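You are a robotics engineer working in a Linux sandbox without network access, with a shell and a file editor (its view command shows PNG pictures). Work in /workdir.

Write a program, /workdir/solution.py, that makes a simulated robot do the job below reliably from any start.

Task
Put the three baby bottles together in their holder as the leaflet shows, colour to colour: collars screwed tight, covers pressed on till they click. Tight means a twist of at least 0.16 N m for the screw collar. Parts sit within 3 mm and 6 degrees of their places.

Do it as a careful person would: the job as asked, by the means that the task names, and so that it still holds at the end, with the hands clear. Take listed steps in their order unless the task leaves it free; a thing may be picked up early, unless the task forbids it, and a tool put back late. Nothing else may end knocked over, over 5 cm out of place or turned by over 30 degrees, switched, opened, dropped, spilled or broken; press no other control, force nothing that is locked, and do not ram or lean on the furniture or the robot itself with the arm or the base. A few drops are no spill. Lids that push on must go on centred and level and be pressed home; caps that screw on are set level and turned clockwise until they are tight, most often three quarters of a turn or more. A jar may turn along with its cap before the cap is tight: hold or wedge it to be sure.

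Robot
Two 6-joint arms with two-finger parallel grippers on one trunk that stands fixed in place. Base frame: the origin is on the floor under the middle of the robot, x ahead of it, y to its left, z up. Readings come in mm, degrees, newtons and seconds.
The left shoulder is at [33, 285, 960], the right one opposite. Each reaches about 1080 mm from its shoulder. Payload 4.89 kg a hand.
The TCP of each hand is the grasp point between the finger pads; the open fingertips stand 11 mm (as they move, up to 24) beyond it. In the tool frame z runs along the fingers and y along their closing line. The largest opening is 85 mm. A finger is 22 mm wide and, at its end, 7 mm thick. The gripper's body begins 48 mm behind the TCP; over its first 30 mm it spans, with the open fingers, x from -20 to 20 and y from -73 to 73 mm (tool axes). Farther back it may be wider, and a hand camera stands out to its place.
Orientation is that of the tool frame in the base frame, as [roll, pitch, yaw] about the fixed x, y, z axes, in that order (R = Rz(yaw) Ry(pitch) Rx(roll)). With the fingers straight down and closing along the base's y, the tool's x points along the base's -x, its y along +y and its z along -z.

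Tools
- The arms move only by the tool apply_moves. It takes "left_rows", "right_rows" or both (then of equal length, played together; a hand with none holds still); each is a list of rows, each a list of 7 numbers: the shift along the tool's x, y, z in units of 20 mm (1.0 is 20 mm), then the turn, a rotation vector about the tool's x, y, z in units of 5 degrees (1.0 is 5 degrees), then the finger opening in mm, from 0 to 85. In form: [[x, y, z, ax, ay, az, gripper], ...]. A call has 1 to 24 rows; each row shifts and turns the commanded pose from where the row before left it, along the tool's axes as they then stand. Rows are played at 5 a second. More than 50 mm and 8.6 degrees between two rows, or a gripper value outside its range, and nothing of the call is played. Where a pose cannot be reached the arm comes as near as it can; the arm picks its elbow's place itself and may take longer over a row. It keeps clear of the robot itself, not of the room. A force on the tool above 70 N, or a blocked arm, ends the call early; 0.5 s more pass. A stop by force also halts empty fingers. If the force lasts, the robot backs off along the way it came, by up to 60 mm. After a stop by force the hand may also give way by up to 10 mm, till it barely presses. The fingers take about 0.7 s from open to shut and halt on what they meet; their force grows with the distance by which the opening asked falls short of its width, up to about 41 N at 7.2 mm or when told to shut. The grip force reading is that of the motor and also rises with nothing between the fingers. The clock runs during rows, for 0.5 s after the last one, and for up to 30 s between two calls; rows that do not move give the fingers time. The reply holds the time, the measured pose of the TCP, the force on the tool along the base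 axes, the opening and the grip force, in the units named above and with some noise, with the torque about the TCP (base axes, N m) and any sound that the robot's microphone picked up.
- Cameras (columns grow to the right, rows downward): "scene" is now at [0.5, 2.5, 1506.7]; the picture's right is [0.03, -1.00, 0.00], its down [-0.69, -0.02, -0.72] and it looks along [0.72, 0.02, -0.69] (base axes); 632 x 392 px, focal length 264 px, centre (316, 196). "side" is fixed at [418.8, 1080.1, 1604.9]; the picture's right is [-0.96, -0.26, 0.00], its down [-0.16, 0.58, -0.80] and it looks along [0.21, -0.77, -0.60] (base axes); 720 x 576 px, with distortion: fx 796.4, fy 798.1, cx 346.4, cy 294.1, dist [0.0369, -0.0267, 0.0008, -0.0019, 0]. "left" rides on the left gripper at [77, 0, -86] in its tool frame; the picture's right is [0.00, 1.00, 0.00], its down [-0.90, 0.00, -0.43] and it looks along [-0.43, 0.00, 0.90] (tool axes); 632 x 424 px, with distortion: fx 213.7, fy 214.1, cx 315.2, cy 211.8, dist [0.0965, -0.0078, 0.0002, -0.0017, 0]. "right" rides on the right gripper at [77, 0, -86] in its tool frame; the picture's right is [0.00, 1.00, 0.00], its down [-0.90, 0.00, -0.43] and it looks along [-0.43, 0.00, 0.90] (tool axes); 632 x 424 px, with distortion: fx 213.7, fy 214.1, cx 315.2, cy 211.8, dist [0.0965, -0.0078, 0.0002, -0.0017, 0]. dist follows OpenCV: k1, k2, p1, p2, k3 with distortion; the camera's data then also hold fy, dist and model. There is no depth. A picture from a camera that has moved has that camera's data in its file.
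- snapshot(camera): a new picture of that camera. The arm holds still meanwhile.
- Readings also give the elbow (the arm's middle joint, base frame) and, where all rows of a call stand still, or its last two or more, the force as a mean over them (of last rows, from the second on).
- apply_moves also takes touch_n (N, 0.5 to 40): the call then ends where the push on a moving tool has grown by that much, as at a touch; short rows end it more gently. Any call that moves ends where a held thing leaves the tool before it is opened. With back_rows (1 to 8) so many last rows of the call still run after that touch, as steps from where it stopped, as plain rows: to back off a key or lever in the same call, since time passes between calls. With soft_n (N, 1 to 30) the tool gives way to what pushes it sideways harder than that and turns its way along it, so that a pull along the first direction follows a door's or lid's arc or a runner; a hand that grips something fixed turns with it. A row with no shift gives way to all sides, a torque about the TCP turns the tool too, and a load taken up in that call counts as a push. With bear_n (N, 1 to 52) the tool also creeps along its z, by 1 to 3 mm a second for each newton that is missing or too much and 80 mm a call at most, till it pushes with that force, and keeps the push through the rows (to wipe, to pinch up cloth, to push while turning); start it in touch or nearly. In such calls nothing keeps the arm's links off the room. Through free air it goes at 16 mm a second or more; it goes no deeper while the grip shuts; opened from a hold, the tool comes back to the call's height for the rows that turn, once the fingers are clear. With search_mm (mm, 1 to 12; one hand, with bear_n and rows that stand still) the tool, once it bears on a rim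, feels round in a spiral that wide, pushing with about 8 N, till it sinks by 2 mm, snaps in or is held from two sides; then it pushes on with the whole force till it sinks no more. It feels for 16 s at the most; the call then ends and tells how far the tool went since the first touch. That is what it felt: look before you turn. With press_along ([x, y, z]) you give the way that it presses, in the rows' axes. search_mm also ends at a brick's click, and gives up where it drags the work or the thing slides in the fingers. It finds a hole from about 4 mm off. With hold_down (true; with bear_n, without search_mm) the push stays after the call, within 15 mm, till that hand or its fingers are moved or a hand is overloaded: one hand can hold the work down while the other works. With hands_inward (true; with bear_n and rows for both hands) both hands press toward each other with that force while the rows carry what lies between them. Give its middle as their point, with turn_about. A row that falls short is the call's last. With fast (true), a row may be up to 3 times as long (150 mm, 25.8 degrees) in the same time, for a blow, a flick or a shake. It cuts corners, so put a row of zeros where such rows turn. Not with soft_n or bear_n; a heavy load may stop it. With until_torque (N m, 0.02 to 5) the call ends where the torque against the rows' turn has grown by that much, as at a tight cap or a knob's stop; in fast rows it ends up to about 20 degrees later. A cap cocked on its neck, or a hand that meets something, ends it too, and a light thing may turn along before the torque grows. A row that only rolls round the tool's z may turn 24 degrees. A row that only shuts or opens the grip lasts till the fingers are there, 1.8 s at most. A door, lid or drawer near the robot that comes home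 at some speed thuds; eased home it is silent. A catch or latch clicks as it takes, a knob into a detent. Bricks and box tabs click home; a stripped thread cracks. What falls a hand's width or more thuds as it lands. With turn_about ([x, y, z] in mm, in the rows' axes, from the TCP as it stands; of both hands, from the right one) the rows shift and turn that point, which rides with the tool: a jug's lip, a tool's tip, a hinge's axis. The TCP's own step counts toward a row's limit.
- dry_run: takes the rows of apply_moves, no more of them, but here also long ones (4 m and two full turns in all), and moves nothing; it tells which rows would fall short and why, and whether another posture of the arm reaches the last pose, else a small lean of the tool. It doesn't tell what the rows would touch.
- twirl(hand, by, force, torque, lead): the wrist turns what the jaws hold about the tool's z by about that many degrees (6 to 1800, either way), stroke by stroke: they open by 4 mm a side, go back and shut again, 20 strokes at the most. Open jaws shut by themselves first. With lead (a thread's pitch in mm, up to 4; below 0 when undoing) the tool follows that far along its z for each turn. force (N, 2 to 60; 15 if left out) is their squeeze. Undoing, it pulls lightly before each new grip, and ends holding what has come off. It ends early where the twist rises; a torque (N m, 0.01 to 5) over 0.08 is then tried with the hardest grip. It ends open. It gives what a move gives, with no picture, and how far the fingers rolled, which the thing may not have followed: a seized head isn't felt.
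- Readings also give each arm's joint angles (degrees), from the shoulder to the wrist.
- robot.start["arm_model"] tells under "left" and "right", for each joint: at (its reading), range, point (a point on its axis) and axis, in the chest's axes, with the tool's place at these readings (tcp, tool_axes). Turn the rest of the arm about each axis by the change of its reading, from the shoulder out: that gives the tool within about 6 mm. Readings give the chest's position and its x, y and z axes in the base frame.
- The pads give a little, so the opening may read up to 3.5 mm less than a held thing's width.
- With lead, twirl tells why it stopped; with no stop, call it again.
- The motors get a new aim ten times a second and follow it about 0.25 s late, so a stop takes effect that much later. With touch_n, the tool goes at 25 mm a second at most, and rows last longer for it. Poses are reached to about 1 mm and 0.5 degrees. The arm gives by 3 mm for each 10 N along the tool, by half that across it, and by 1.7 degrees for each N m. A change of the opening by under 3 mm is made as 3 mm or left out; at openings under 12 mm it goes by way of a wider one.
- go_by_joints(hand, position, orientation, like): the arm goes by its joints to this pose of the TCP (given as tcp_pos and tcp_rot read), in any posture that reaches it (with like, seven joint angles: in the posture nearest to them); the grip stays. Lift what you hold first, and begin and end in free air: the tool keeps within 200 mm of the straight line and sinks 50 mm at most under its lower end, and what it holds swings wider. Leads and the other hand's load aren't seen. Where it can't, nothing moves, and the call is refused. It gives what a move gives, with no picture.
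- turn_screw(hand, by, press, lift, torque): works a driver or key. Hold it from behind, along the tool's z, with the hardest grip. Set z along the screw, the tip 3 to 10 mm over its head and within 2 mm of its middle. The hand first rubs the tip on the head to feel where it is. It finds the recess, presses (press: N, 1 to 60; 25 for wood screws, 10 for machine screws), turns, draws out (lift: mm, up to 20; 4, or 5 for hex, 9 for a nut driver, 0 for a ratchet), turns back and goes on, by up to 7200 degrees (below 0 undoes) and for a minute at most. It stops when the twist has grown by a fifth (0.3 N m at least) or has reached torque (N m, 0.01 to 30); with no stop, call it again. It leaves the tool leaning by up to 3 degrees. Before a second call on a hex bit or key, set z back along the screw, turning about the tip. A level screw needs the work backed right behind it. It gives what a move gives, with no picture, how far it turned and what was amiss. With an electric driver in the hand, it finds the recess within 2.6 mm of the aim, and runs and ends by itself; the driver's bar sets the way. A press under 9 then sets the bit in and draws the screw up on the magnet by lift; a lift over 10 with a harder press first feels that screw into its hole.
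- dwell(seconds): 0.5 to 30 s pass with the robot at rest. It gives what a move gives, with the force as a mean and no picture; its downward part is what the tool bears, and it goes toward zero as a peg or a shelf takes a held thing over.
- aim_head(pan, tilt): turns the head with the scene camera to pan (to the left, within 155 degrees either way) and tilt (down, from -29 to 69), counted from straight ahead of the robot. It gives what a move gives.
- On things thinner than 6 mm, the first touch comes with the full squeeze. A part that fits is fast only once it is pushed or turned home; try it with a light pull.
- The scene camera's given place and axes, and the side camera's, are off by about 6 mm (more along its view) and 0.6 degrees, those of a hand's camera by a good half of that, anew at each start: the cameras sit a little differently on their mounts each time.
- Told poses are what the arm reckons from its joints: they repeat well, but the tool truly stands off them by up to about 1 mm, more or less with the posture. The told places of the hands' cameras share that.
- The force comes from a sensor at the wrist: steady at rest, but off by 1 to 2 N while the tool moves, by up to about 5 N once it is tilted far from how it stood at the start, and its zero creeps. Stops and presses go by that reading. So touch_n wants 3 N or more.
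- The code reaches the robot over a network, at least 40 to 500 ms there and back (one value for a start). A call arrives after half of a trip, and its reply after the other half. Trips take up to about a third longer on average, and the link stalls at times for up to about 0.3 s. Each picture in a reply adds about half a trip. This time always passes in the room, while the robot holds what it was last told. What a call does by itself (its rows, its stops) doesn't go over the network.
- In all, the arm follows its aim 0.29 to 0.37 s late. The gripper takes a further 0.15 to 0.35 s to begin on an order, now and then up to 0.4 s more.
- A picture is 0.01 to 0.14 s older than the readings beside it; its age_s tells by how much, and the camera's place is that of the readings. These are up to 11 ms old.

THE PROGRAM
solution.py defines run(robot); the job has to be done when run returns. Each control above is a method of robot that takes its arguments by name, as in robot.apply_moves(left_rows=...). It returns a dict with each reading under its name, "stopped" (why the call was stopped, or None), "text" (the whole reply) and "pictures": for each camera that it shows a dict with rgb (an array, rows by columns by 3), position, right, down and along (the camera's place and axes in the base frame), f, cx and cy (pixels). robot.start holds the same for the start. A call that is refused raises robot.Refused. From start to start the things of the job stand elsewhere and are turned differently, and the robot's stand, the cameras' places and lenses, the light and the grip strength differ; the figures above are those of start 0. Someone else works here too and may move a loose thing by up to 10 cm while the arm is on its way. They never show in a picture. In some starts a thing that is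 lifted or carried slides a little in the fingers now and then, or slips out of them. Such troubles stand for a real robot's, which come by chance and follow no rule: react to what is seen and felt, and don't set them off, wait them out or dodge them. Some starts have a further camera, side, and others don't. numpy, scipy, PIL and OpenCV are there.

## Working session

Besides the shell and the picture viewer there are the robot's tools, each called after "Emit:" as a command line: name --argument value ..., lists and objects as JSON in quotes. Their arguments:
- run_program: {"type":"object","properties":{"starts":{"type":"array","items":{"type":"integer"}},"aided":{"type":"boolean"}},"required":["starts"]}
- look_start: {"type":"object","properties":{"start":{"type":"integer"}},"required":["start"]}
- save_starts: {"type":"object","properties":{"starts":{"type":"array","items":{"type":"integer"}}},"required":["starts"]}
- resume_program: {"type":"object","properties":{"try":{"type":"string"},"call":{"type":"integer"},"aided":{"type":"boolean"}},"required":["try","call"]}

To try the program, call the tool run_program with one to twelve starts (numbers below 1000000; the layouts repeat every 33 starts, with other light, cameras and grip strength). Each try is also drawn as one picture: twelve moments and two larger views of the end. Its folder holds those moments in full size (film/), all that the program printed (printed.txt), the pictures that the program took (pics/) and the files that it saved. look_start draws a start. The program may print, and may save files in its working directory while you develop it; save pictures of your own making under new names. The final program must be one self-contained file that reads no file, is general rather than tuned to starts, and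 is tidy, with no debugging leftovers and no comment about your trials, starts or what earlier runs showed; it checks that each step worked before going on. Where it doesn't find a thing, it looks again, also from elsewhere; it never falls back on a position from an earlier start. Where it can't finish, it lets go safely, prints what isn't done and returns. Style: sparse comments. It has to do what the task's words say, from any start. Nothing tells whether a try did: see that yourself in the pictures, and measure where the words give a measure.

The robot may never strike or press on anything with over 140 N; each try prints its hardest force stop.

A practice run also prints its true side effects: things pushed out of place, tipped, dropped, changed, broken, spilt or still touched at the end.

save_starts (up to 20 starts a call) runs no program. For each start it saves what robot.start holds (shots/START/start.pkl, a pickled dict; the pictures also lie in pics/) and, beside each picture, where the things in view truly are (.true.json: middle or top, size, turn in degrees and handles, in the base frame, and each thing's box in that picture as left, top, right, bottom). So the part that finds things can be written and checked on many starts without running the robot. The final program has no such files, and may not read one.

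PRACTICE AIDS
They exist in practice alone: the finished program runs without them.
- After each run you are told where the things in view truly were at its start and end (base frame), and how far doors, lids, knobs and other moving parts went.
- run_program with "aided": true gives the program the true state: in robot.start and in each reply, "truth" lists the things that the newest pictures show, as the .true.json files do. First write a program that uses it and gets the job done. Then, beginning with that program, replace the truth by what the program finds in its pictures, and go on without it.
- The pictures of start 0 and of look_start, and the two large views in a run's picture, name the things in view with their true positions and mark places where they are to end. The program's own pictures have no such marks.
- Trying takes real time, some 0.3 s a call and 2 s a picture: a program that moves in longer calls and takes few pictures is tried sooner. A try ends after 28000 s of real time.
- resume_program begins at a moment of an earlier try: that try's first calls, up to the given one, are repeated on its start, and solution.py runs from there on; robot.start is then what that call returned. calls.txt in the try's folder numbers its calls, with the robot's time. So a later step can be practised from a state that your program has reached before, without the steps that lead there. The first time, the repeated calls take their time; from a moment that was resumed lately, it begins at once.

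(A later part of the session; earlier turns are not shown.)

Emit:
run_program --starts '[139,145,151,153,157,160]'

```text
start 139: the program ran to its end; ended at 1524 s after 768 calls; force stops 0; side effects: none; picture: runs/038_start139/film.png
truly, at the start (base frame, mm): bottle holder middle [805.0, 24.0, 755.0], turned -175.0 degrees; feeding bottle middle [882.0, 488.0, 799.0], turned -39.0 degrees; vent tube middle [983.0, -18.0, 772.0], turned -88.0 degrees; rubber teat middle [790.0, -131.0, 768.0], turned 93.0 degrees; feeding bottle middle [979.0, 199.0, 766.0], turned -152.0 degrees; vent tube middle [943.0, -314.0, 782.0], turned -93.0 degrees; rubber teat middle [853.0, -182.0, 768.0], turned -33.0 degrees; feeding bottle middle [760.0, 473.0, 799.0], turned 109.0 degrees; vent tube middle [877.0, -292.0, 761.0], turned 88.0 degrees; rubber teat middle [583.0, -202.0, 760.0], turned 40.0 degrees; screw collar middle [761.0, -385.0, 750.0], turned -100.0 degrees; teat cover middle [621.0, 281.0, 771.0], turned -139.0 degrees; screw collar middle [698.0, -113.0, 758.0], turned -156.0 degrees; teat cover middle [652.0, 427.0, 771.0], turned -147.0 degrees; screw collar middle [744.0, -229.0, 758.0], turned 140.0 degrees; teat cover middle [761.0, 326.0, 771.0], turned -174.0 degrees
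truly, at the end (base frame, mm): bottle holder middle [778.0, 48.0, 755.0], turned -175.0 degrees; feeding bottle middle [865.0, 55.0, 803.0], turned -5.0 degrees; vent tube middle [865.0, 55.0, 828.0], turned -34.0 degrees; rubber teat middle [779.0, 47.0, 876.0], turned 38.0 degrees; feeding bottle middle [779.0, 47.0, 803.0], turned -139.0 degrees; vent tube middle [693.0, 40.0, 828.0], turned -106.0 degrees; rubber teat middle [865.0, 55.0, 876.0], turned 153.0 degrees; feeding bottle middle [693.0, 40.0, 803.0], turned 38.0 degrees; vent tube middle [780.0, 48.0, 828.0], turned -5.0 degrees; rubber teat middle [693.0, 40.0, 876.0], turned 92.0 degrees; screw collar middle [865.0, 55.0, 854.0], turned 58.0 degrees; teat cover middle [865.0, 55.0, 880.0], turned -156.0 degrees; screw collar middle [779.0, 47.0, 854.0], turned -17.0 degrees; teat cover middle [779.0, 47.0, 880.0], turned -131.0 degrees; screw collar middle [693.0, 40.0, 854.0], turned -20.0 degrees; teat cover middle [693.0, 40.0, 880.0], turned 143.0 degrees
Note: a bottle has been moved.
Note: the bottle slipped out of the fingers.
Note: the vent would not go into place.
Note: the vent slipped out of the fingers.
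The three bottles are assembled.

start 145: the program ran to its end; ended at 1044 s after 515 calls; force stops 0; side effects: none; picture: runs/038_start145/film.png
truly, at the start (base frame, mm): bottle holder middle [760.0, 55.0, 755.0], turned 30.0 degrees; feeding bottle middle [639.0, 457.0, 799.0], turned 174.0 degrees; vent tube middle [781.0, -179.0, 761.0], turned 131.0 degrees; rubber teat middle [689.0, -128.0, 765.0], turned 99.0 degrees; feeding bottle middle [840.0, 527.0, 766.0], turned -175.0 degrees; vent tube middle [887.0, -251.0, 782.0], turned 40.0 degrees; rubber teat middle [541.0, -397.0, 764.0], turned 110.0 degrees; feeding bottle middle [771.0, 450.0, 799.0], turned -2.0 degrees; vent tube middle [789.0, -285.0, 761.0], turned -160.0 degrees; rubber teat middle [534.0, -236.0, 764.0], turned 54.0 degrees; screw collar middle [689.0, -198.0, 758.0], turned 88.0 degrees; teat cover middle [582.0, 216.0, 771.0], turned 22.0 degrees; screw collar middle [593.0, -133.0, 756.0], turned -76.0 degrees; teat cover middle [845.0, 337.0, 771.0], turned 43.0 degrees; screw collar middle [628.0, -342.0, 758.0], turned 61.0 degrees; teat cover middle [713.0, 350.0, 771.0], turned -39.0 degrees
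truly, at the end (base frame, mm): bottle holder middle [757.0, 52.0, 755.0], turned 30.0 degrees; feeding bottle middle [683.0, 10.0, 803.0], turned 40.0 degrees; vent tube middle [758.0, 52.0, 828.0], turned 40.0 degrees; rubber teat middle [683.0, 9.0, 876.0], turned -1.0 degrees; feeding bottle middle [758.0, 52.0, 803.0], turned -66.0 degrees; vent tube middle [683.0, 9.0, 828.0], turned -47.0 degrees; rubber teat middle [758.0, 52.0, 876.0], turned 122.0 degrees; feeding bottle middle [833.0, 95.0, 803.0], turned -25.0 degrees; vent tube middle [833.0, 95.0, 828.0], turned 63.0 degrees; rubber teat middle [833.0, 95.0, 876.0], turned 44.0 degrees; screw collar middle [683.0, 10.0, 854.0], turned -148.0 degrees; teat cover middle [683.0, 10.0, 880.0], turned 37.0 degrees; screw collar middle [758.0, 52.0, 854.0], turned 117.0 degrees; teat cover middle [758.0, 52.0, 880.0], turned 44.0 degrees; screw collar middle [833.0, 95.0, 854.0], turned -88.0 degrees; teat cover middle [833.0, 95.0, 880.0], turned -99.0 degrees
Note: a bottle has been moved.
The three bottles are assembled.

start 151: the program ran to its end; ended at 930 s after 498 calls; force stops 0; side effects: none; picture: runs/038_start151/film.png
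truly, at the start (base frame, mm): bottle holder middle [634.0, 2.0, 755.0], turned 34.0 degrees; feeding bottle middle [516.0, 326.0, 799.0], turned -162.0 degrees; vent tube middle [807.0, -136.0, 782.0], turned -42.0 degrees; rubber teat middle [737.0, -153.0, 768.0], turned 14.0 degrees; feeding bottle middle [780.0, 259.0, 799.0], turned 173.0 degrees; vent tube middle [829.0, -284.0, 757.0], turned -88.0 degrees; rubber teat middle [721.0, -283.0, 768.0], turned 101.0 degrees; feeding bottle middle [699.0, 437.0, 799.0], turned -13.0 degrees; vent tube middle [643.0, -421.0, 782.0], turned 20.0 degrees; rubber teat middle [614.0, -316.0, 768.0], turned 37.0 degrees; screw collar middle [504.0, -423.0, 754.0], turned -7.0 degrees; teat cover middle [617.0, 214.0, 771.0], turned -67.0 degrees; screw collar middle [660.0, -156.0, 758.0], turned 60.0 degrees; teat cover middle [662.0, 332.0, 771.0], turned 83.0 degrees; screw collar middle [508.0, -313.0, 758.0], turned 71.0 degrees; teat cover middle [794.0, 411.0, 771.0], turned -120.0 degrees
truly, at the end (base frame, mm): bottle holder middle [637.0, 5.0, 755.0], turned 34.0 degrees; feeding bottle middle [566.0, -44.0, 803.0], turned 126.0 degrees; vent tube middle [638.0, 5.0, 828.0], turned -19.0 degrees; rubber teat middle [710.0, 51.0, 876.0], turned -5.0 degrees; feeding bottle middle [638.0, 4.0, 803.0], turned 171.0 degrees; vent tube middle [710.0, 51.0, 828.0], turned 103.0 degrees; rubber teat middle [638.0, 4.0, 876.0], turned 98.0 degrees; feeding bottle middle [710.0, 52.0, 803.0], turned -93.0 degrees; vent tube middle [567.0, -44.0, 828.0], turned 12.0 degrees; rubber teat middle [567.0, -44.0, 876.0], turned 73.0 degrees; screw collar middle [566.0, -44.0, 854.0], turned -147.0 degrees; teat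 cover middle [566.0, -44.0, 880.0], turned -75.0 degrees; screw collar middle [638.0, 4.0, 854.0], turned -114.0 degrees; teat cover middle [638.0, 4.0, 880.0], turned 52.0 degrees; screw collar middle [710.0, 52.0, 854.0], turned -36.0 degrees; teat cover middle [710.0, 52.0, 880.0], turned -120.0 degrees
Note: the vent slipped out of the fingers.
The three bottles are assembled.

start 153: the program ran to its end; ended at 1025 s after 507 calls; force stops 0; side effects: none; picture: runs/038_start153/film.png
truly, at the start (base frame, mm): bottle holder middle [837.0, 96.0, 755.0], turned 179.0 degrees; feeding bottle middle [894.0, 461.0, 799.0], turned 139.0 degrees; vent tube middle [943.0, -82.0, 782.0], turned 155.0 degrees; rubber teat middle [645.0, -78.0, 764.0], turned -89.0 degrees; feeding bottle middle [923.0, 297.0, 799.0], turned -42.0 degrees; vent tube middle [972.0, -327.0, 757.0], turned -145.0 degrees; rubber teat middle [644.0, -162.0, 765.0], turned 69.0 degrees; feeding bottle middle [822.0, 592.0, 766.0], turned -172.0 degrees; vent tube middle [657.0, -382.0, 782.0], turned -40.0 degrees; rubber teat middle [854.0, -315.0, 768.0], turned -104.0 degrees; screw collar middle [751.0, -360.0, 756.0], turned 41.0 degrees; teat cover middle [835.0, 315.0, 771.0], turned -83.0 degrees; screw collar middle [841.0, -105.0, 758.0], turned -73.0 degrees; teat cover middle [674.0, 415.0, 771.0], turned -160.0 degrees; screw collar middle [656.0, -234.0, 758.0], turned -5.0 degrees; teat cover middle [726.0, 528.0, 768.0], turned 105.0 degrees
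truly, at the end (base frame, mm): bottle holder middle [801.0, 114.0, 755.0], turned 179.0 degrees; feeding bottle middle [888.0, 112.0, 803.0], turned -84.0 degrees; vent tube middle [716.0, 114.0, 828.0], turned 152.0 degrees; rubber teat middle [801.0, 113.0, 876.0], turned -98.0 degrees; feeding bottle middle [801.0, 113.0, 803.0], turned -21.0 degrees; vent tube middle [801.0, 114.0, 828.0], turned 137.0 degrees; rubber teat middle [716.0, 114.0, 876.0], turned 124.0 degrees; feeding bottle middle [716.0, 115.0, 803.0], turned 22.0 degrees; vent tube middle [888.0, 112.0, 828.0], turned 176.0 degrees; rubber teat middle [888.0, 112.0, 876.0], turned -97.0 degrees; screw collar middle [888.0, 112.0, 854.0], turned -33.0 degrees; teat cover middle [888.0, 112.0, 880.0], turned -128.0 degrees; screw collar middle [801.0, 113.0, 854.0], turned -160.0 degrees; teat cover middle [801.0, 113.0, 880.0], turned 140.0 degrees; screw collar middle [716.0, 115.0, 854.0], turned 148.0 degrees; teat cover middle [716.0, 115.0, 880.0], turned 74.0 degrees
The three bottles are assembled.

start 157: the program ran to its end; ended at 884 s after 465 calls; force stops 0; side effects: none; picture: runs/038_start157/film.png
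truly, at the start (base frame, mm): bottle holder middle [821.0, -72.0, 755.0], turned -2.0 degrees; feeding bottle middle [665.0, 182.0, 799.0], turned -180.0 degrees; vent tube middle [987.0, -244.0, 782.0], turned -9.0 degrees; rubber teat middle [858.0, -247.0, 768.0], turned 84.0 degrees; feeding bottle middle [869.0, 135.0, 799.0], turned 81.0 degrees; vent tube middle [989.0, -341.0, 782.0], turned 109.0 degrees; rubber teat middle [636.0, -349.0, 760.0], turned -78.0 degrees; feeding bottle middle [818.0, 214.0, 799.0], turned 89.0 degrees; vent tube middle [790.0, -518.0, 782.0], turned 129.0 degrees; rubber teat middle [909.0, -412.0, 768.0], turned 9.0 degrees; screw collar middle [640.0, -412.0, 755.0], turned -178.0 degrees; teat cover middle [956.0, 362.0, 769.0], turned -48.0 degrees; screw collar middle [736.0, -284.0, 758.0], turned 54.0 degrees; teat cover middle [770.0, 287.0, 771.0], turned 165.0 degrees; screw collar middle [773.0, -386.0, 758.0], turned 122.0 degrees; teat cover middle [784.0, 377.0, 768.0], turned -43.0 degrees
truly, at the end (base frame, mm): bottle holder middle [787.0, -75.0, 755.0], turned -2.0 degrees; feeding bottle middle [702.0, -73.0, 803.0], turned 123.0 degrees; vent tube middle [788.0, -75.0, 828.0], turned -27.0 degrees; rubber teat middle [788.0, -75.0, 876.0], turned 72.0 degrees; feeding bottle middle [788.0, -76.0, 803.0], turned 36.0 degrees; vent tube middle [702.0, -73.0, 828.0], turned 106.0 degrees; rubber teat middle [702.0, -74.0, 876.0], turned -35.0 degrees; feeding bottle middle [874.0, -78.0, 803.0], turned 155.0 degrees; vent tube middle [874.0, -78.0, 828.0], turned 153.0 degrees; rubber teat middle [874.0, -78.0, 876.0], turned 29.0 degrees; screw collar middle [702.0, -73.0, 854.0], turned 21.0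 degrees; teat cover middle [702.0, -73.0, 880.0], turned -122.0 degrees; screw collar middle [788.0, -76.0, 854.0], turned -111.0 degrees; teat cover middle [788.0, -76.0, 880.0], turned 90.0 degrees; screw collar middle [874.0, -78.0, 854.0], turned -16.0 degrees; teat cover middle [874.0, -78.0, 880.0], turned -136.0 degrees
The three bottles are assembled.

start 160: the program ran to its end; ended at 858 s after 453 calls; force stops 0; side effects: none; picture: runs/038_start160/film.png
truly, at the start (base frame, mm): bottle holder middle [727.0, 4.0, 755.0], turned -160.0 degrees; feeding bottle middle [871.0, 297.0, 799.0], turned 135.0 degrees; vent tube middle [598.0, -223.0, 782.0], turned 86.0 degrees; rubber teat middle [765.0, -234.0, 768.0], turned -90.0 degrees; feeding bottle middle [713.0, 197.0, 799.0], turned -100.0 degrees; vent tube middle [641.0, -349.0, 761.0], turned -92.0 degrees; rubber teat middle [791.0, -473.0, 760.0], turned 143.0 degrees; feeding bottle middle [824.0, 384.0, 799.0], turned 38.0 degrees; vent tube middle [840.0, -379.0, 761.0], turned 157.0 degrees; rubber teat middle [837.0, -273.0, 768.0], turned -130.0 degrees; screw collar middle [907.0, -281.0, 758.0], turned 1.0 degrees; teat cover middle [919.0, 163.0, 769.0], turned 179.0 degrees; screw collar middle [697.0, -221.0, 758.0], turned 163.0 degrees; teat cover middle [616.0, 235.0, 771.0], turned -176.0 degrees; screw collar middle [709.0, -483.0, 750.0], turned 2.0 degrees; teat cover middle [631.0, 434.0, 767.0], turned -7.0 degrees
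truly, at the end (base frame, mm): bottle holder middle [728.0, 5.0, 755.0], turned -160.0 degrees; feeding bottle middle [810.0, 34.0, 803.0], turned 82.0 degrees; vent tube middle [810.0, 34.0, 828.0], turned 65.0 degrees; rubber teat middle [810.0, 34.0, 876.0], turned -128.0 degrees; feeding bottle middle [729.0, 4.0, 803.0], turned 146.0 degrees; vent tube middle [648.0, -23.0, 828.0], turned -20.0 degrees; rubber teat middle [648.0, -24.0, 876.0], turned 170.0 degrees; feeding bottle middle [648.0, -24.0, 803.0], turned -18.0 degrees; vent tube middle [729.0, 5.0, 828.0], turned 161.0 degrees; rubber teat middle [728.0, 5.0, 876.0], turned 159.0 degrees; screw collar middle [810.0, 34.0, 854.0], turned 164.0 degrees; teat cover middle [810.0, 34.0, 880.0], turned -178.0 degrees; screw collar middle [729.0, 4.0, 854.0], turned -58.0 degrees; teat cover middle [729.0, 4.0, 880.0], turned 127.0 degrees; screw collar middle [648.0, -24.0, 854.0], turned -179.0 degrees; teat cover middle [648.0, -24.0, 880.0], turned -19.0 degrees
The three bottles are assembled.
```

```bash
cd /workdir; cat > endmont.py <<'E'
import sys,glob,cv2,numpy as np,re
tiles=[]
for r in sys.argv[1:]:
    for d in sorted(glob.glob(f'runs/{r}_start*')):
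        f=sorted(glob.glob(d+'/film/*.png'))[-1]
        im=cv2.imread(f); h,w=im.shape[:2]
        c=im[int(h*.25):int(h*.7), int(w*.35):int(w*.65)]
        c=cv2.resize(c,(320,300),interpolation=cv2.INTER_CUBIC)
        cv2.putText(c,d.split('start')[1],(4,20),0,0.7,(0,0,255),2)
        tiles.append(c)
while len(tiles)%4: tiles.append(np.zeros_like(tiles[0]))
cv2.imwrite('v/a.png',np.vstack([np.hstack(tiles[i:i+4]) for i in range(0,len(tiles),4)]))
E
python endmont.py 037 038
```

```text
(no output)
```

View /workdir/v/a.png

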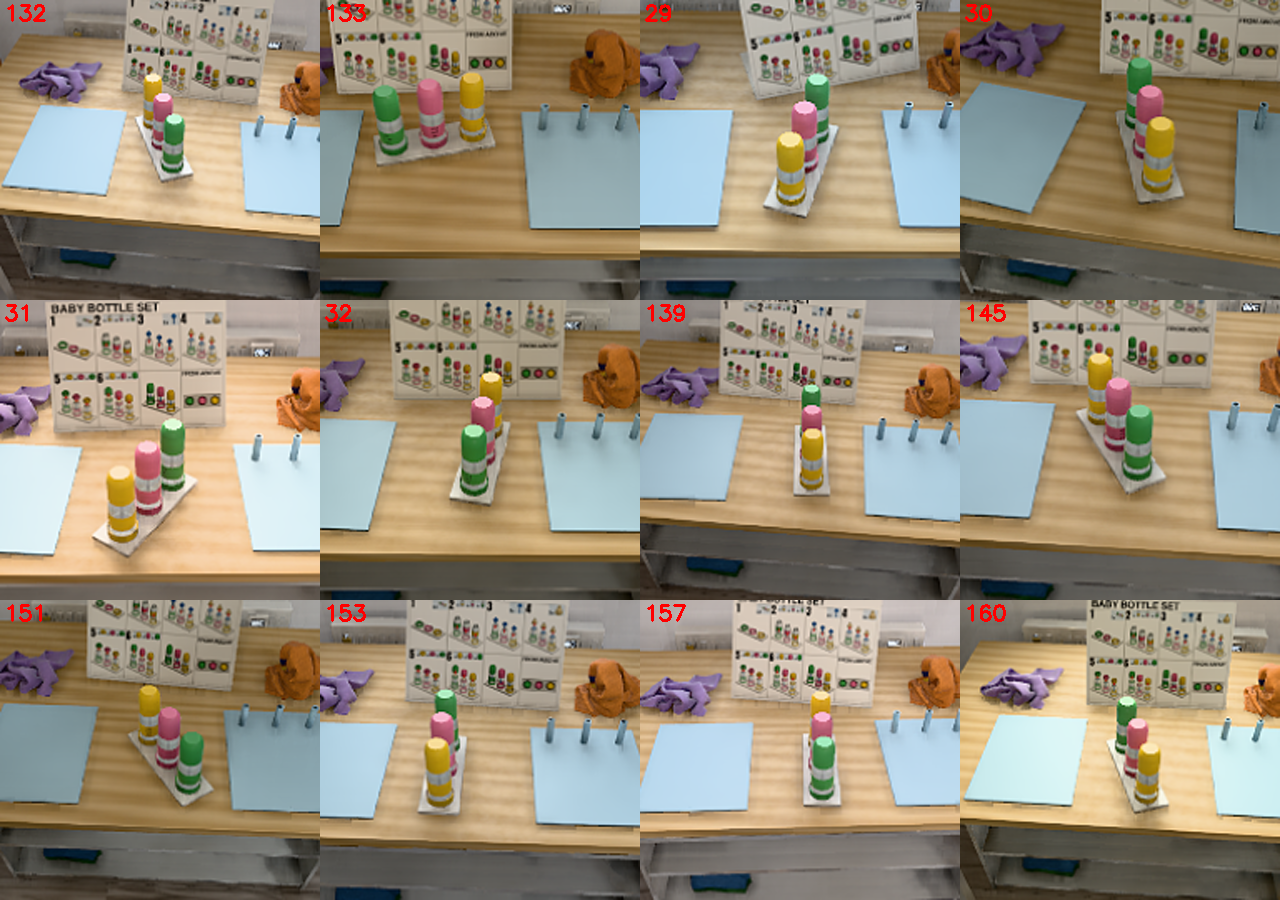

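Emit:
run_program --starts '[332,333,334,335,336,338]'

```text
start 332: the program ran to its end; ended at 858 s after 462 calls; force stops 0; side effects: none; picture: runs/039_start332/film.png
truly, at the start (base frame, mm): bottle holder middle [797.0, 68.0, 755.0], turned 27.0 degrees; feeding bottle middle [773.0, 352.0, 799.0], turned -164.0 degrees; vent tube middle [898.0, -116.0, 759.0], turned 12.0 degrees; rubber teat middle [755.0, -117.0, 768.0], turned -136.0 degrees; feeding bottle middle [890.0, 272.0, 799.0], turned -168.0 degrees; vent tube middle [946.0, -267.0, 753.0], turned -165.0 degrees; rubber teat middle [730.0, -384.0, 760.0], turned -82.0 degrees; feeding bottle middle [853.0, 603.0, 766.0], turned -174.0 degrees; vent tube middle [829.0, -237.0, 761.0], turned -169.0 degrees; rubber teat middle [609.0, -313.0, 768.0], turned -33.0 degrees; screw collar middle [842.0, -383.0, 750.0], turned -59.0 degrees; teat cover middle [690.0, 261.0, 771.0], turned -74.0 degrees; screw collar middle [682.0, -98.0, 758.0], turned -113.0 degrees; teat cover middle [764.0, 473.0, 771.0], turned -16.0 degrees; screw collar middle [706.0, -242.0, 758.0], turned -91.0 degrees; teat cover middle [613.0, 493.0, 768.0], turned -43.0 degrees
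truly, at the end (base frame, mm): bottle holder middle [798.0, 68.0, 755.0], turned 27.0 degrees; feeding bottle middle [722.0, 29.0, 803.0], turned 139.0 degrees; vent tube middle [722.0, 28.0, 828.0], turned 74.0 degrees; rubber teat middle [876.0, 106.0, 876.0], turned -124.0 degrees; feeding bottle middle [799.0, 68.0, 803.0], turned 178.0 degrees; vent tube middle [876.0, 106.0, 828.0], turned -150.0 degrees; rubber teat middle [799.0, 68.0, 876.0], turned 6.0 degrees; feeding bottle middle [876.0, 107.0, 803.0], turned 155.0 degrees; vent tube middle [799.0, 67.0, 828.0], turned 158.0 degrees; rubber teat middle [723.0, 29.0, 876.0], turned -16.0 degrees; screw collar middle [722.0, 29.0, 854.0], turned 145.0 degrees; teat cover middle [722.0, 29.0, 880.0], turned -79.0 degrees; screw collar middle [799.0, 68.0, 854.0], turned 82.0 degrees; teat cover middle [799.0, 68.0, 880.0], turned -53.0 degrees; screw collar middle [876.0, 107.0, 854.0], turned 120.0 degrees; teat cover middle [876.0, 107.0, 880.0], turned -160.0 degrees
Note: the collar slipped out of the fingers.
The three bottles are assembled.

start 333: the program ran to its end; ended at 1172 s after 492 calls; force stops 0; side effects: none; picture: runs/039_start333/film.png
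truly, at the start (base frame, mm): bottle holder middle [690.0, 77.0, 755.0], turned 157.0 degrees; feeding bottle middle [771.0, 446.0, 799.0], turned -116.0 degrees; vent tube middle [789.0, -87.0, 757.0], turned 50.0 degrees; rubber teat middle [662.0, -101.0, 768.0], turned -17.0 degrees; feeding bottle middle [736.0, 293.0, 799.0], turned 88.0 degrees; vent tube middle [485.0, -198.0, 782.0], turned 19.0 degrees; rubber teat middle [823.0, -380.0, 760.0], turned -89.0 degrees; feeding bottle middle [640.0, 508.0, 799.0], turned -86.0 degrees; vent tube middle [841.0, -223.0, 782.0], turned -18.0 degrees; rubber teat middle [738.0, -234.0, 768.0], turned 73.0 degrees; screw collar middle [839.0, -311.0, 755.0], turned -2.0 degrees; teat cover middle [637.0, 288.0, 771.0], turned 106.0 degrees; screw collar middle [553.0, -106.0, 758.0], turned 154.0 degrees; teat cover middle [540.0, 398.0, 771.0], turned -89.0 degrees; screw collar middle [576.0, -380.0, 750.0], turned -15.0 degrees; teat cover middle [572.0, 515.0, 771.0], turned 86.0 degrees
truly, at the end (base frame, mm): bottle holder middle [690.0, 78.0, 755.0], turned 157.0 degrees; feeding bottle middle [770.0, 45.0, 803.0], turned 166.0 degrees; vent tube middle [611.0, 113.0, 828.0], turned 130.0 degrees; rubber teat middle [691.0, 78.0, 876.0], turned -41.0 degrees; feeding bottle middle [691.0, 78.0, 803.0], turned 47.0 degrees; vent tube middle [770.0, 45.0, 828.0], turned -62.0 degrees; rubber teat middle [770.0, 45.0, 876.0], turned -97.0 degrees; feeding bottle middle [612.0, 112.0, 803.0], turned -119.0 degrees; vent tube middle [691.0, 78.0, 828.0], turned -26.0 degrees; rubber teat middle [612.0, 112.0, 876.0], turned 98.0 degrees; screw collar middle [770.0, 45.0, 854.0], turned 178.0 degrees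; teat cover middle [770.0, 45.0, 880.0], turned 120.0 degrees; screw collar middle [691.0, 78.0, 854.0], turned 8.0 degrees; teat cover middle [691.0, 78.0, 880.0], turned -134.0 degrees; screw collar middle [612.0, 112.0, 854.0], turned 178.0 degrees; teat cover middle [612.0, 112.0, 880.0], turned 41.0 degrees
Note: the fingers missed the teat.
The three bottles are assembled.

start 334: the program ran to its end; ended at 909 s after 474 calls; force stops 0; side effects: none; picture: runs/039_start334/film.png
truly, at the start (base frame, mm): bottle holder middle [714.0, 30.0, 755.0], turned 180.0 degrees; feeding bottle middle [517.0, 380.0, 799.0], turned -57.0 degrees; vent tube middle [604.0, -170.0, 761.0], turned 108.0 degrees; rubber teat middle [702.0, -160.0, 768.0], turned 129.0 degrees; feeding bottle middle [712.0, 236.0, 799.0], turned 45.0 degrees; vent tube middle [636.0, -332.0, 761.0], turned 82.0 degrees; rubber teat middle [568.0, -266.0, 768.0], turned 153.0 degrees; feeding bottle middle [704.0, 355.0, 799.0], turned 60.0 degrees; vent tube middle [697.0, -277.0, 761.0], turned -18.0 degrees; rubber teat middle [848.0, -290.0, 764.0], turned -25.0 degrees; screw collar middle [494.0, -367.0, 755.0], turned -81.0 degrees; teat cover middle [564.0, 235.0, 771.0], turned -62.0 degrees; screw collar middle [514.0, -148.0, 758.0], turned -169.0 degrees; teat cover middle [795.0, 342.0, 771.0], turned 121.0 degrees; screw collar middle [840.0, -222.0, 755.0], turned 82.0 degrees; teat cover middle [624.0, 466.0, 768.0], turned 39.0 degrees
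truly, at the end (base frame, mm): bottle holder middle [714.0, 30.0, 755.0], turned -180.0 degrees; feeding bottle middle [801.0, 31.0, 803.0], turned -87.0 degrees; vent tube middle [801.0, 31.0, 828.0], turned 148.0 degrees; rubber teat middle [629.0, 30.0, 876.0], turned 138.0 degrees; feeding bottle middle [715.0, 30.0, 803.0], turned 34.0 degrees; vent tube middle [714.0, 30.0, 828.0], turned 119.0 degrees; rubber teat middle [801.0, 31.0, 876.0], turned -144.0 degrees; feeding bottle middle [629.0, 30.0, 803.0], turned -4.0 degrees; vent tube middle [629.0, 30.0, 828.0], turned 141.0 degrees; rubber teat middle [714.0, 30.0, 876.0], turned -23.0 degrees; screw collar middle [801.0, 31.0, 854.0], turned -140.0 degrees; teat cover middle [801.0, 31.0, 880.0], turned -107.0 degrees; screw collar middle [715.0, 30.0, 854.0], turned 0.0 degrees; teat cover middle [715.0, 30.0, 880.0], turned 121.0 degrees; screw collar middle [629.0, 30.0, 854.0], turned -130.0 degrees; teat cover middle [629.0, 30.0, 880.0], turned -21.0 degrees
The three bottles are assembled.

start 335: the program ran to its end; ended at 1099 s after 519 calls; force stops 0; side effects: none; picture: runs/039_start335/film.png
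truly, at the start (base frame, mm): bottle holder middle [695.0, 30.0, 755.0], turned -90.0 degrees; feeding bottle middle [671.0, 287.0, 799.0], turned 102.0 degrees; vent tube middle [792.0, -138.0, 756.0], turned -107.0 degrees; rubber teat middle [665.0, -184.0, 768.0], turned -90.0 degrees; feeding bottle middle [900.0, 256.0, 766.0], turned 89.0 degrees; vent tube middle [799.0, -411.0, 757.0], turned -177.0 degrees; rubber teat middle [611.0, -253.0, 768.0], turned -58.0 degrees; feeding bottle middle [754.0, 399.0, 799.0], turned -95.0 degrees; vent tube middle [660.0, -346.0, 761.0], turned -161.0 degrees; rubber teat middle [844.0, -290.0, 760.0], turned -11.0 degrees; screw collar middle [706.0, -260.0, 758.0], turned -38.0 degrees; teat cover middle [518.0, 206.0, 769.0], turned -139.0 degrees; screw collar middle [595.0, -131.0, 756.0], turned -74.0 degrees; teat cover middle [678.0, 369.0, 771.0], turned -161.0 degrees; screw collar middle [542.0, -293.0, 758.0], turned -179.0 degrees; teat cover middle [600.0, 356.0, 771.0], turned 165.0 degrees
truly, at the end (base frame, mm): bottle holder middle [696.0, 30.0, 755.0], turned -90.0 degrees; feeding bottle middle [697.0, 117.0, 803.0], turned 69.0 degrees; vent tube middle [698.0, 116.0, 828.0], turned 1.0 degrees; rubber teat middle [697.0, 116.0, 876.0], turned -49.0 degrees; feeding bottle middle [697.0, 31.0, 803.0], turned -88.0 degrees; vent tube middle [697.0, -55.0, 828.0], turned 91.0 degrees; rubber teat middle [697.0, -55.0, 876.0], turned -18.0 degrees; feeding bottle middle [697.0, -56.0, 803.0], turned -114.0 degrees; vent tube middle [697.0, 31.0, 828.0], turned 59.0 degrees; rubber teat middle [697.0, 31.0, 876.0], turned -38.0 degrees; screw collar middle [697.0, 117.0, 854.0], turned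 -174.0 degrees; teat cover middle [697.0, 117.0, 880.0], turned -99.0 degrees; screw collar middle [697.0, 31.0, 854.0], turned 66.0 degrees; teat cover middle [697.0, 31.0, 880.0], turned -160.0 degrees; screw collar middle [697.0, -56.0, 854.0], turned -2.0 degrees; teat cover middle [697.0, -56.0, 880.0], turned -180.0 degrees
The three bottles are assembled.

start 336: the program ran to its end; ended at 973 s after 443 calls; force stops 0; side effects: none; picture: runs/039_start336/film.png
truly, at the start (base frame, mm): bottle holder middle [667.0, 183.0, 755.0], turned 171.0 degrees; feeding bottle middle [686.0, 455.0, 799.0], turned -3.0 degrees; vent tube middle [869.0, -43.0, 753.0], turned 3.0 degrees; rubber teat middle [641.0, -54.0, 768.0], turned 88.0 degrees; feeding bottle middle [673.0, 358.0, 799.0], turned 160.0 degrees; vent tube middle [656.0, -325.0, 782.0], turned -57.0 degrees; rubber teat middle [481.0, -171.0, 760.0], turned 85.0 degrees; feeding bottle middle [655.0, 539.0, 799.0], turned 3.0 degrees; vent tube middle [718.0, -131.0, 761.0], turned -50.0 degrees; rubber teat middle [806.0, -193.0, 768.0], turned 170.0 degrees; screw collar middle [494.0, -332.0, 750.0], turned 145.0 degrees; teat cover middle [828.0, 351.0, 769.0], turned -30.0 degrees; screw collar middle [514.0, -39.0, 755.0], turned -162.0 degrees; teat cover middle [598.0, 435.0, 771.0], turned -40.0 degrees; screw collar middle [557.0, -233.0, 758.0], turned -10.0 degrees; teat cover middle [539.0, 513.0, 771.0], turned -33.0 degrees
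truly, at the end (base frame, mm): bottle holder middle [668.0, 182.0, 755.0], turned 171.0 degrees; feeding bottle middle [753.0, 168.0, 803.0], turned -67.0 degrees; vent tube middle [669.0, 181.0, 828.0], turned 179.0 degrees; rubber teat middle [584.0, 195.0, 876.0], turned 65.0 degrees; feeding bottle middle [668.0, 181.0, 803.0], turned 116.0 degrees; vent tube middle [753.0, 168.0, 828.0], turned -29.0 degrees; rubber teat middle [753.0, 168.0, 876.0], turned 68.0 degrees; feeding bottle middle [584.0, 195.0, 803.0], turned -63.0 degrees; vent tube middle [584.0, 195.0, 828.0], turned -82.0 degrees; rubber teat middle [669.0, 181.0, 876.0], turned 82.0 degrees; screw collar middle [753.0, 168.0, 854.0], turned -80.0 degrees; teat cover middle [753.0, 168.0, 880.0], turned -35.0 degrees; screw collar middle [668.0, 181.0, 854.0], turned 30.0 degrees; teat cover middle [668.0, 181.0, 880.0], turned -101.0 degrees; screw collar middle [584.0, 195.0, 854.0], turned 102.0 degrees; teat cover middle [584.0, 195.0, 880.0], turned -48.0 degrees
The three bottles are assembled.

start 338: the program ran to its end; ended at 938 s after 464 calls; force stops 0; side effects: none; picture: runs/039_start338/film.png
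truly, at the start (base frame, mm): bottle holder middle [787.0, 122.0, 755.0], turned -78.0 degrees; feeding bottle middle [875.0, 617.0, 765.0], turned 0.0 degrees; vent tube middle [936.0, -30.0, 757.0], turned -46.0 degrees; rubber teat middle [723.0, -75.0, 768.0], turned 169.0 degrees; feeding bottle middle [898.0, 318.0, 799.0], turned 137.0 degrees; vent tube middle [678.0, -320.0, 782.0], turned -8.0 degrees; rubber teat middle [596.0, -327.0, 760.0], turned 116.0 degrees; feeding bottle middle [653.0, 627.0, 766.0], turned 4.0 degrees; vent tube middle [849.0, -313.0, 757.0], turned -115.0 degrees; rubber teat middle [695.0, -175.0, 768.0], turned 61.0 degrees; screw collar middle [946.0, -121.0, 754.0], turned -178.0 degrees; teat cover middle [620.0, 294.0, 768.0], turned -40.0 degrees; screw collar middle [609.0, -38.0, 755.0], turned -71.0 degrees; teat cover middle [647.0, 382.0, 771.0], turned 112.0 degrees; screw collar middle [866.0, -172.0, 758.0], turned 99.0 degrees; teat cover middle [772.0, 531.0, 771.0], turned 109.0 degrees
truly, at the end (base frame, mm): bottle holder middle [787.0, 126.0, 755.0], turned -78.0 degrees; feeding bottle middle [770.0, 211.0, 803.0], turned 103.0 degrees; vent tube middle [770.0, 211.0, 828.0], turned 77.0 degrees; rubber teat middle [770.0, 211.0, 876.0], turned 180.0 degrees; feeding bottle middle [788.0, 126.0, 803.0], turned 122.0 degrees; vent tube middle [788.0, 126.0, 828.0], turned 38.0 degrees; rubber teat middle [806.0, 42.0, 876.0], turned 133.0 degrees; feeding bottle middle [806.0, 42.0, 803.0], turned -82.0 degrees; vent tube middle [807.0, 42.0, 828.0], turned 118.0 degrees; rubber teat middle [788.0, 127.0, 876.0], turned 108.0 degrees; screw collar middle [770.0, 211.0, 854.0], turned 5.0 degrees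; teat cover middle [770.0, 211.0, 880.0], turned -7.0 degrees; screw collar middle [788.0, 126.0, 854.0], turned 146.0 degrees; teat cover middle [788.0, 126.0, 880.0], turned 101.0 degrees; screw collar middle [806.0, 42.0, 854.0], turned -62.0 degrees; teat cover middle [806.0, 42.0, 880.0], turned 94.0 degrees
The three bottles are assembled.
```

Emit:
run_program --starts '[3309,3310,3311,3312,3314,3315]'

```text
start 3309: the program ran to its end; ended at 1021 s after 485 calls; force stops 0; side effects: none; picture: runs/040_start3309/film.png
truly, at the start (base frame, mm): bottle holder middle [667.0, 64.0, 755.0], turned 171.0 degrees; feeding bottle middle [565.0, 399.0, 799.0], turned 172.0 degrees; vent tube middle [848.0, -88.0, 753.0], turned 5.0 degrees; rubber teat middle [681.0, -121.0, 768.0], turned -124.0 degrees; feeding bottle middle [811.0, 213.0, 766.0], turned 14.0 degrees; vent tube middle [485.0, -187.0, 782.0], turned -122.0 degrees; rubber teat middle [669.0, -362.0, 765.0], turned 96.0 degrees; feeding bottle middle [651.0, 420.0, 799.0], turned -9.0 degrees; vent tube middle [829.0, -206.0, 782.0], turned 30.0 degrees; rubber teat middle [603.0, -238.0, 768.0], turned -5.0 degrees; screw collar middle [770.0, -340.0, 758.0], turned -143.0 degrees; teat cover middle [690.0, 291.0, 771.0], turned 179.0 degrees; screw collar middle [559.0, -84.0, 756.0], turned -135.0 degrees; teat cover middle [655.0, 494.0, 771.0], turned -74.0 degrees; screw collar middle [495.0, -308.0, 755.0], turned -7.0 degrees; teat cover middle [521.0, 511.0, 769.0], turned -25.0 degrees
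truly, at the end (base frame, mm): bottle holder middle [666.0, 64.0, 755.0], turned 171.0 degrees; feeding bottle middle [752.0, 51.0, 803.0], turned 101.0 degrees; vent tube middle [752.0, 51.0, 828.0], turned -147.0 degrees; rubber teat middle [667.0, 64.0, 876.0], turned -179.0 degrees; feeding bottle middle [667.0, 64.0, 803.0], turned 5.0 degrees; vent tube middle [667.0, 64.0, 828.0], turned -140.0 degrees; rubber teat middle [752.0, 51.0, 876.0], turned 147.0 degrees; feeding bottle middle [582.0, 77.0, 803.0], turned -78.0 degrees; vent tube middle [583.0, 77.0, 828.0], turned 6.0 degrees; rubber teat middle [582.0, 77.0, 876.0], turned 17.0 degrees; screw collar middle [752.0, 51.0, 854.0], turned 9.0 degrees; teat cover middle [752.0, 51.0, 880.0], turned -169.0 degrees; screw collar middle [667.0, 64.0, 854.0], turned -58.0 degrees; teat cover middle [667.0, 64.0, 880.0], turned -75.0 degrees; screw collar middle [582.0, 77.0, 854.0], turned -153.0 degrees; teat cover middle [582.0, 77.0, 880.0], turned -139.0 degrees
Note: the bottle slipped out of the fingers.
The three bottles are assembled.

start 3310: the program ran to its end; ended at 869 s after 456 calls; force stops 0; side effects: none; picture: runs/040_start3310/film.png
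truly, at the start (base frame, mm): bottle holder middle [728.0, 20.0, 755.0], turned 141.0 degrees; feeding bottle middle [751.0, 352.0, 799.0], turned 48.0 degrees; vent tube middle [820.0, -184.0, 794.0], turned -90.0 degrees; rubber teat middle [692.0, -132.0, 766.0], turned 123.0 degrees; feeding bottle middle [849.0, 227.0, 799.0], turned 180.0 degrees; vent tube middle [759.0, -264.0, 761.0], turned -138.0 degrees; rubber teat middle [697.0, -418.0, 764.0], turned 152.0 degrees; feeding bottle middle [579.0, 411.0, 799.0], turned 172.0 degrees; vent tube middle [820.0, -406.0, 782.0], turned 176.0 degrees; rubber teat middle [874.0, -253.0, 768.0], turned -85.0 degrees; screw collar middle [543.0, -324.0, 755.0], turned 120.0 degrees; teat cover middle [572.0, 205.0, 771.0], turned -122.0 degrees; screw collar middle [593.0, -171.0, 758.0], turned 14.0 degrees; teat cover middle [602.0, 303.0, 771.0], turned -15.0 degrees; screw collar middle [625.0, -301.0, 758.0], turned 12.0 degrees; teat cover middle [673.0, 445.0, 769.0], turned 76.0 degrees
truly, at the end (base frame, mm): bottle holder middle [730.0, 23.0, 755.0], turned 141.0 degrees; feeding bottle middle [797.0, -32.0, 803.0], turned -37.0 degrees; vent tube middle [731.0, 23.0, 828.0], turned -66.0 degrees; rubber teat middle [797.0, -33.0, 876.0], turned 52.0 degrees; feeding bottle middle [731.0, 23.0, 803.0], turned 146.0 degrees; vent tube middle [797.0, -32.0, 828.0], turned 34.0 degrees; rubber teat middle [731.0, 23.0, 876.0], turned -144.0 degrees; feeding bottle middle [664.0, 77.0, 803.0], turned 93.0 degrees; vent tube middle [663.0, 77.0, 828.0], turned -131.0 degrees; rubber teat middle [663.0, 78.0, 876.0], turned -102.0 degrees; screw collar middle [797.0, -32.0, 854.0], turned 171.0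 degrees; teat cover middle [797.0, -32.0, 880.0], turned -164.0 degrees; screw collar middle [731.0, 23.0, 854.0], turned -127.0 degrees; teat cover middle [731.0, 23.0, 880.0], turned 1.0 degrees; screw collar middle [664.0, 77.0, 854.0], turned -125.0 degrees; teat cover middle [664.0, 77.0, 880.0], turned 42.0 degrees
The three bottles are assembled.

start 3311: the program ran to its end; ended at 948 s after 486 calls; force stops 0; side effects: none; picture: runs/040_start3311/film.png
truly, at the start (base frame, mm): bottle holder middle [653.0, -25.0, 755.0], turned -18.0 degrees; feeding bottle middle [782.0, 294.0, 799.0], turned 98.0 degrees; vent tube middle [735.0, -212.0, 761.0], turned 103.0 degrees; rubber teat middle [666.0, -192.0, 768.0], turned -73.0 degrees; feeding bottle middle [705.0, 193.0, 799.0], turned -23.0 degrees; vent tube middle [576.0, -478.0, 782.0], turned 48.0 degrees; rubber teat middle [493.0, -320.0, 765.0], turned 136.0 degrees; feeding bottle middle [698.0, 398.0, 799.0], turned 28.0 degrees; vent tube middle [834.0, -424.0, 757.0], turned -137.0 degrees; rubber teat middle [601.0, -292.0, 768.0], turned -47.0 degrees; screw collar middle [491.0, -416.0, 755.0], turned -120.0 degrees; teat cover middle [553.0, 216.0, 771.0], turned -143.0 degrees; screw collar middle [568.0, -180.0, 756.0], turned 170.0 degrees; teat cover middle [665.0, 300.0, 771.0], turned 162.0 degrees; screw collar middle [600.0, -382.0, 758.0], turned -154.0 degrees; teat cover middle [579.0, 307.0, 771.0], turned 163.0 degrees
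truly, at the end (base frame, mm): bottle holder middle [657.0, -25.0, 755.0], turned -17.0 degrees; feeding bottle middle [575.0, 0.0, 803.0], turned 91.0 degrees; vent tube middle [575.0, 0.0, 828.0], turned 103.0 degrees; rubber teat middle [658.0, -25.0, 876.0], turned -79.0 degrees; feeding bottle middle [657.0, -26.0, 803.0], turned -23.0 degrees; vent tube middle [658.0, -25.0, 828.0], turned 63.0 degrees; rubber teat middle [739.0, -52.0, 876.0], turned -176.0 degrees; feeding bottle middle [739.0, -51.0, 803.0], turned -32.0 degrees; vent tube middle [740.0, -51.0, 828.0], turned 119.0 degrees; rubber teat middle [575.0, 0.0, 876.0], turned -38.0 degrees; screw collar middle [575.0, 0.0, 854.0], turned 144.0 degrees; teat cover middle [575.0, 0.0, 880.0], turned -176.0 degrees; screw collar middle [657.0, -26.0, 854.0], turned -26.0 degrees; teat cover middle [657.0, -26.0, 880.0], turned 103.0 degrees; screw collar middle [739.0, -51.0, 854.0], turned 11.0 degrees; teat cover middle [739.0, -51.0, 880.0], turned -167.0 degrees
The three bottles are assembled.

start 3312: the program ran to its end; ended at 949 s after 448 calls; force stops 0; side effects: none; picture: runs/040_start3312/film.png
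truly, at the start (base frame, mm): bottle holder middle [728.0, 113.0, 755.0], turned -6.0 degrees; feeding bottle middle [668.0, 453.0, 799.0], turned 76.0 degrees; vent tube middle [840.0, -80.0, 782.0], turned 175.0 degrees; rubber teat middle [682.0, -126.0, 768.0], turned -25.0 degrees; feeding bottle middle [560.0, 196.0, 766.0], turned -21.0 degrees; vent tube middle [596.0, -295.0, 761.0], turned -178.0 degrees; rubber teat middle [657.0, -323.0, 768.0], turned -75.0 degrees; feeding bottle middle [803.0, 595.0, 766.0], turned -179.0 degrees; vent tube middle [760.0, -212.0, 794.0], turned -24.0 degrees; rubber teat middle [810.0, -283.0, 768.0], turned -118.0 degrees; screw collar middle [512.0, -311.0, 758.0], turned -21.0 degrees; teat cover middle [541.0, 285.0, 771.0], turned 37.0 degrees; screw collar middle [502.0, -90.0, 754.0], turned -158.0 degrees; teat cover middle [624.0, 324.0, 771.0], turned 86.0 degrees; screw collar middle [507.0, -217.0, 758.0], turned 84.0 degrees; teat cover middle [556.0, 482.0, 771.0], turned 141.0 degrees
truly, at the end (base frame, mm): bottle holder middle [729.0, 114.0, 755.0], turned -5.0 degrees; feeding bottle middle [644.0, 123.0, 803.0], turned 57.0 degrees; vent tube middle [730.0, 114.0, 828.0], turned -160.0 degrees; rubber teat middle [816.0, 105.0, 876.0], turned -2.0 degrees; feeding bottle middle [730.0, 114.0, 803.0], turned 20.0 degrees; vent tube middle [816.0, 106.0, 828.0], turned 124.0 degrees; rubber teat middle [730.0, 114.0, 876.0], turned -50.0 degrees; feeding bottle middle [816.0, 106.0, 803.0], turned 22.0 degrees; vent tube middle [644.0, 122.0, 828.0], turned 3.0 degrees; rubber teat middle [644.0, 123.0, 876.0], turned -131.0 degrees; screw collar middle [644.0, 123.0, 854.0], turned -129.0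 degrees; teat cover middle [644.0, 123.0, 880.0], turned 23.0 degrees; screw collar middle [730.0, 114.0, 854.0], turned 60.0 degrees; teat cover middle [730.0, 114.0, 880.0], turned 102.0 degrees; screw collar middle [816.0, 106.0, 854.0], turned -99.0 degrees; teat cover middle [816.0, 106.0, 880.0], turned 81.0 degrees
The three bottles are assembled.

start 3314: the program ran to its end; ended at 1153 s after 547 calls; force stops 0; side effects: none; picture: runs/040_start3314/film.png
truly, at the start (base frame, mm): bottle holder middle [701.0, 30.0, 755.0], turned -159.0 degrees; feeding bottle middle [779.0, 368.0, 799.0], turned 130.0 degrees; vent tube middle [732.0, -161.0, 760.0], turned -48.0 degrees; rubber teat middle [658.0, -141.0, 768.0], turned 170.0 degrees; feeding bottle middle [870.0, 377.0, 799.0], turned -65.0 degrees; vent tube middle [663.0, -385.0, 756.0], turned 17.0 degrees; rubber teat middle [688.0, -252.0, 768.0], turned -173.0 degrees; feeding bottle middle [571.0, 315.0, 799.0], turned -70.0 degrees; vent tube middle [826.0, -410.0, 782.0], turned 65.0 degrees; rubber teat middle [756.0, -346.0, 768.0], turned 20.0 degrees; screw collar middle [547.0, -377.0, 756.0], turned -136.0 degrees; teat cover middle [555.0, 192.0, 767.0], turned 16.0 degrees; screw collar middle [567.0, -182.0, 758.0], turned 167.0 degrees; teat cover middle [805.0, 458.0, 771.0], turned 74.0 degrees; screw collar middle [586.0, -276.0, 758.0], turned -176.0 degrees; teat cover middle [784.0, 281.0, 771.0], turned -46.0 degrees
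truly, at the end (base frame, mm): bottle holder middle [701.0, 30.0, 755.0], turned -159.0 degrees; feeding bottle middle [781.0, 60.0, 803.0], turned 75.0 degrees; vent tube middle [621.0, -1.0, 828.0], turned -135.0 degrees; rubber teat middle [701.0, 30.0, 876.0], turned -160.0 degrees; feeding bottle middle [701.0, 30.0, 803.0], turned -64.0 degrees; vent tube middle [782.0, 61.0, 828.0], turned 150.0 degrees; rubber teat middle [621.0, -1.0, 876.0], turned -177.0 degrees; feeding bottle middle [621.0, -1.0, 803.0], turned -94.0 degrees; vent tube middle [701.0, 30.0, 828.0], turned 123.0 degrees; rubber teat middle [781.0, 61.0, 876.0], turned 84.0 degrees; screw collar middle [781.0, 60.0, 854.0], turned 167.0 degrees; teat cover middle [781.0, 60.0, 880.0], turned 67.0 degrees; screw collar middle [701.0, 30.0, 854.0], turned -24.0 degrees; teat cover middle [701.0, 30.0, 880.0], turned -78.0 degrees; screw collar middle [621.0, -1.0, 854.0], turned 29.0 degrees; teat cover middle [621.0, -1.0, 880.0], turned -91.0 degrees
Note: the cover slipped out of the fingers.
The three bottles are assembled.

start 3315: the program ran to its end; ended at 897 s after 470 calls; force stops 0; side effects: none; picture: runs/040_start3315/film.png
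truly, at the start (base frame, mm): bottle holder middle [710.0, 47.0, 755.0], turned -69.0 degrees; feeding bottle middle [885.0, 279.0, 799.0], turned 18.0 degrees; vent tube middle [851.0, -141.0, 757.0], turned -49.0 degrees; rubber teat middle [768.0, -132.0, 766.0], turned 14.0 degrees; feeding bottle middle [629.0, 247.0, 799.0], turned 126.0 degrees; vent tube middle [653.0, -366.0, 761.0], turned 164.0 degrees; rubber teat middle [904.0, -215.0, 768.0], turned -100.0 degrees; feeding bottle middle [833.0, 535.0, 766.0], turned 1.0 degrees; vent tube middle [842.0, -382.0, 756.0], turned 8.0 degrees; rubber teat middle [726.0, -202.0, 768.0], turned -166.0 degrees; screw collar middle [934.0, -374.0, 756.0], turned 115.0 degrees; teat cover middle [590.0, 363.0, 767.0], turned 137.0 degrees; screw collar middle [602.0, -154.0, 755.0], turned 97.0 degrees; teat cover middle [769.0, 342.0, 771.0], turned -46.0 degrees; screw collar middle [582.0, -364.0, 754.0], turned -142.0 degrees; teat cover middle [688.0, 386.0, 771.0], turned 103.0 degrees
truly, at the end (base frame, mm): bottle holder middle [711.0, 47.0, 755.0], turned -69.0 degrees; feeding bottle middle [682.0, 128.0, 803.0], turned 31.0 degrees; vent tube middle [713.0, 47.0, 828.0], turned 106.0 degrees; rubber teat middle [742.0, -34.0, 876.0], turned -51.0 degrees; feeding bottle middle [712.0, 47.0, 803.0], turned 83.0 degrees; vent tube middle [743.0, -34.0, 828.0], turned 100.0 degrees; rubber teat middle [712.0, 47.0, 876.0], turned -82.0 degrees; feeding bottle middle [743.0, -33.0, 803.0], turned -95.0 degrees; vent tube middle [681.0, 127.0, 828.0], turned 162.0 degrees; rubber teat middle [681.0, 128.0, 876.0], turned -122.0 degrees; screw collar middle [682.0, 128.0, 854.0], turned -7.0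 degrees; teat cover middle [682.0, 128.0, 880.0], turned 108.0 degrees; screw collar middle [712.0, 47.0, 854.0], turned -41.0 degrees; teat cover middle [712.0, 47.0, 880.0], turned -92.0 degrees; screw collar middle [743.0, -33.0, 854.0], turned 78.0 degrees; teat cover middle [743.0, -33.0, 880.0], turned 72.0 degrees
The three bottles are assembled.
```

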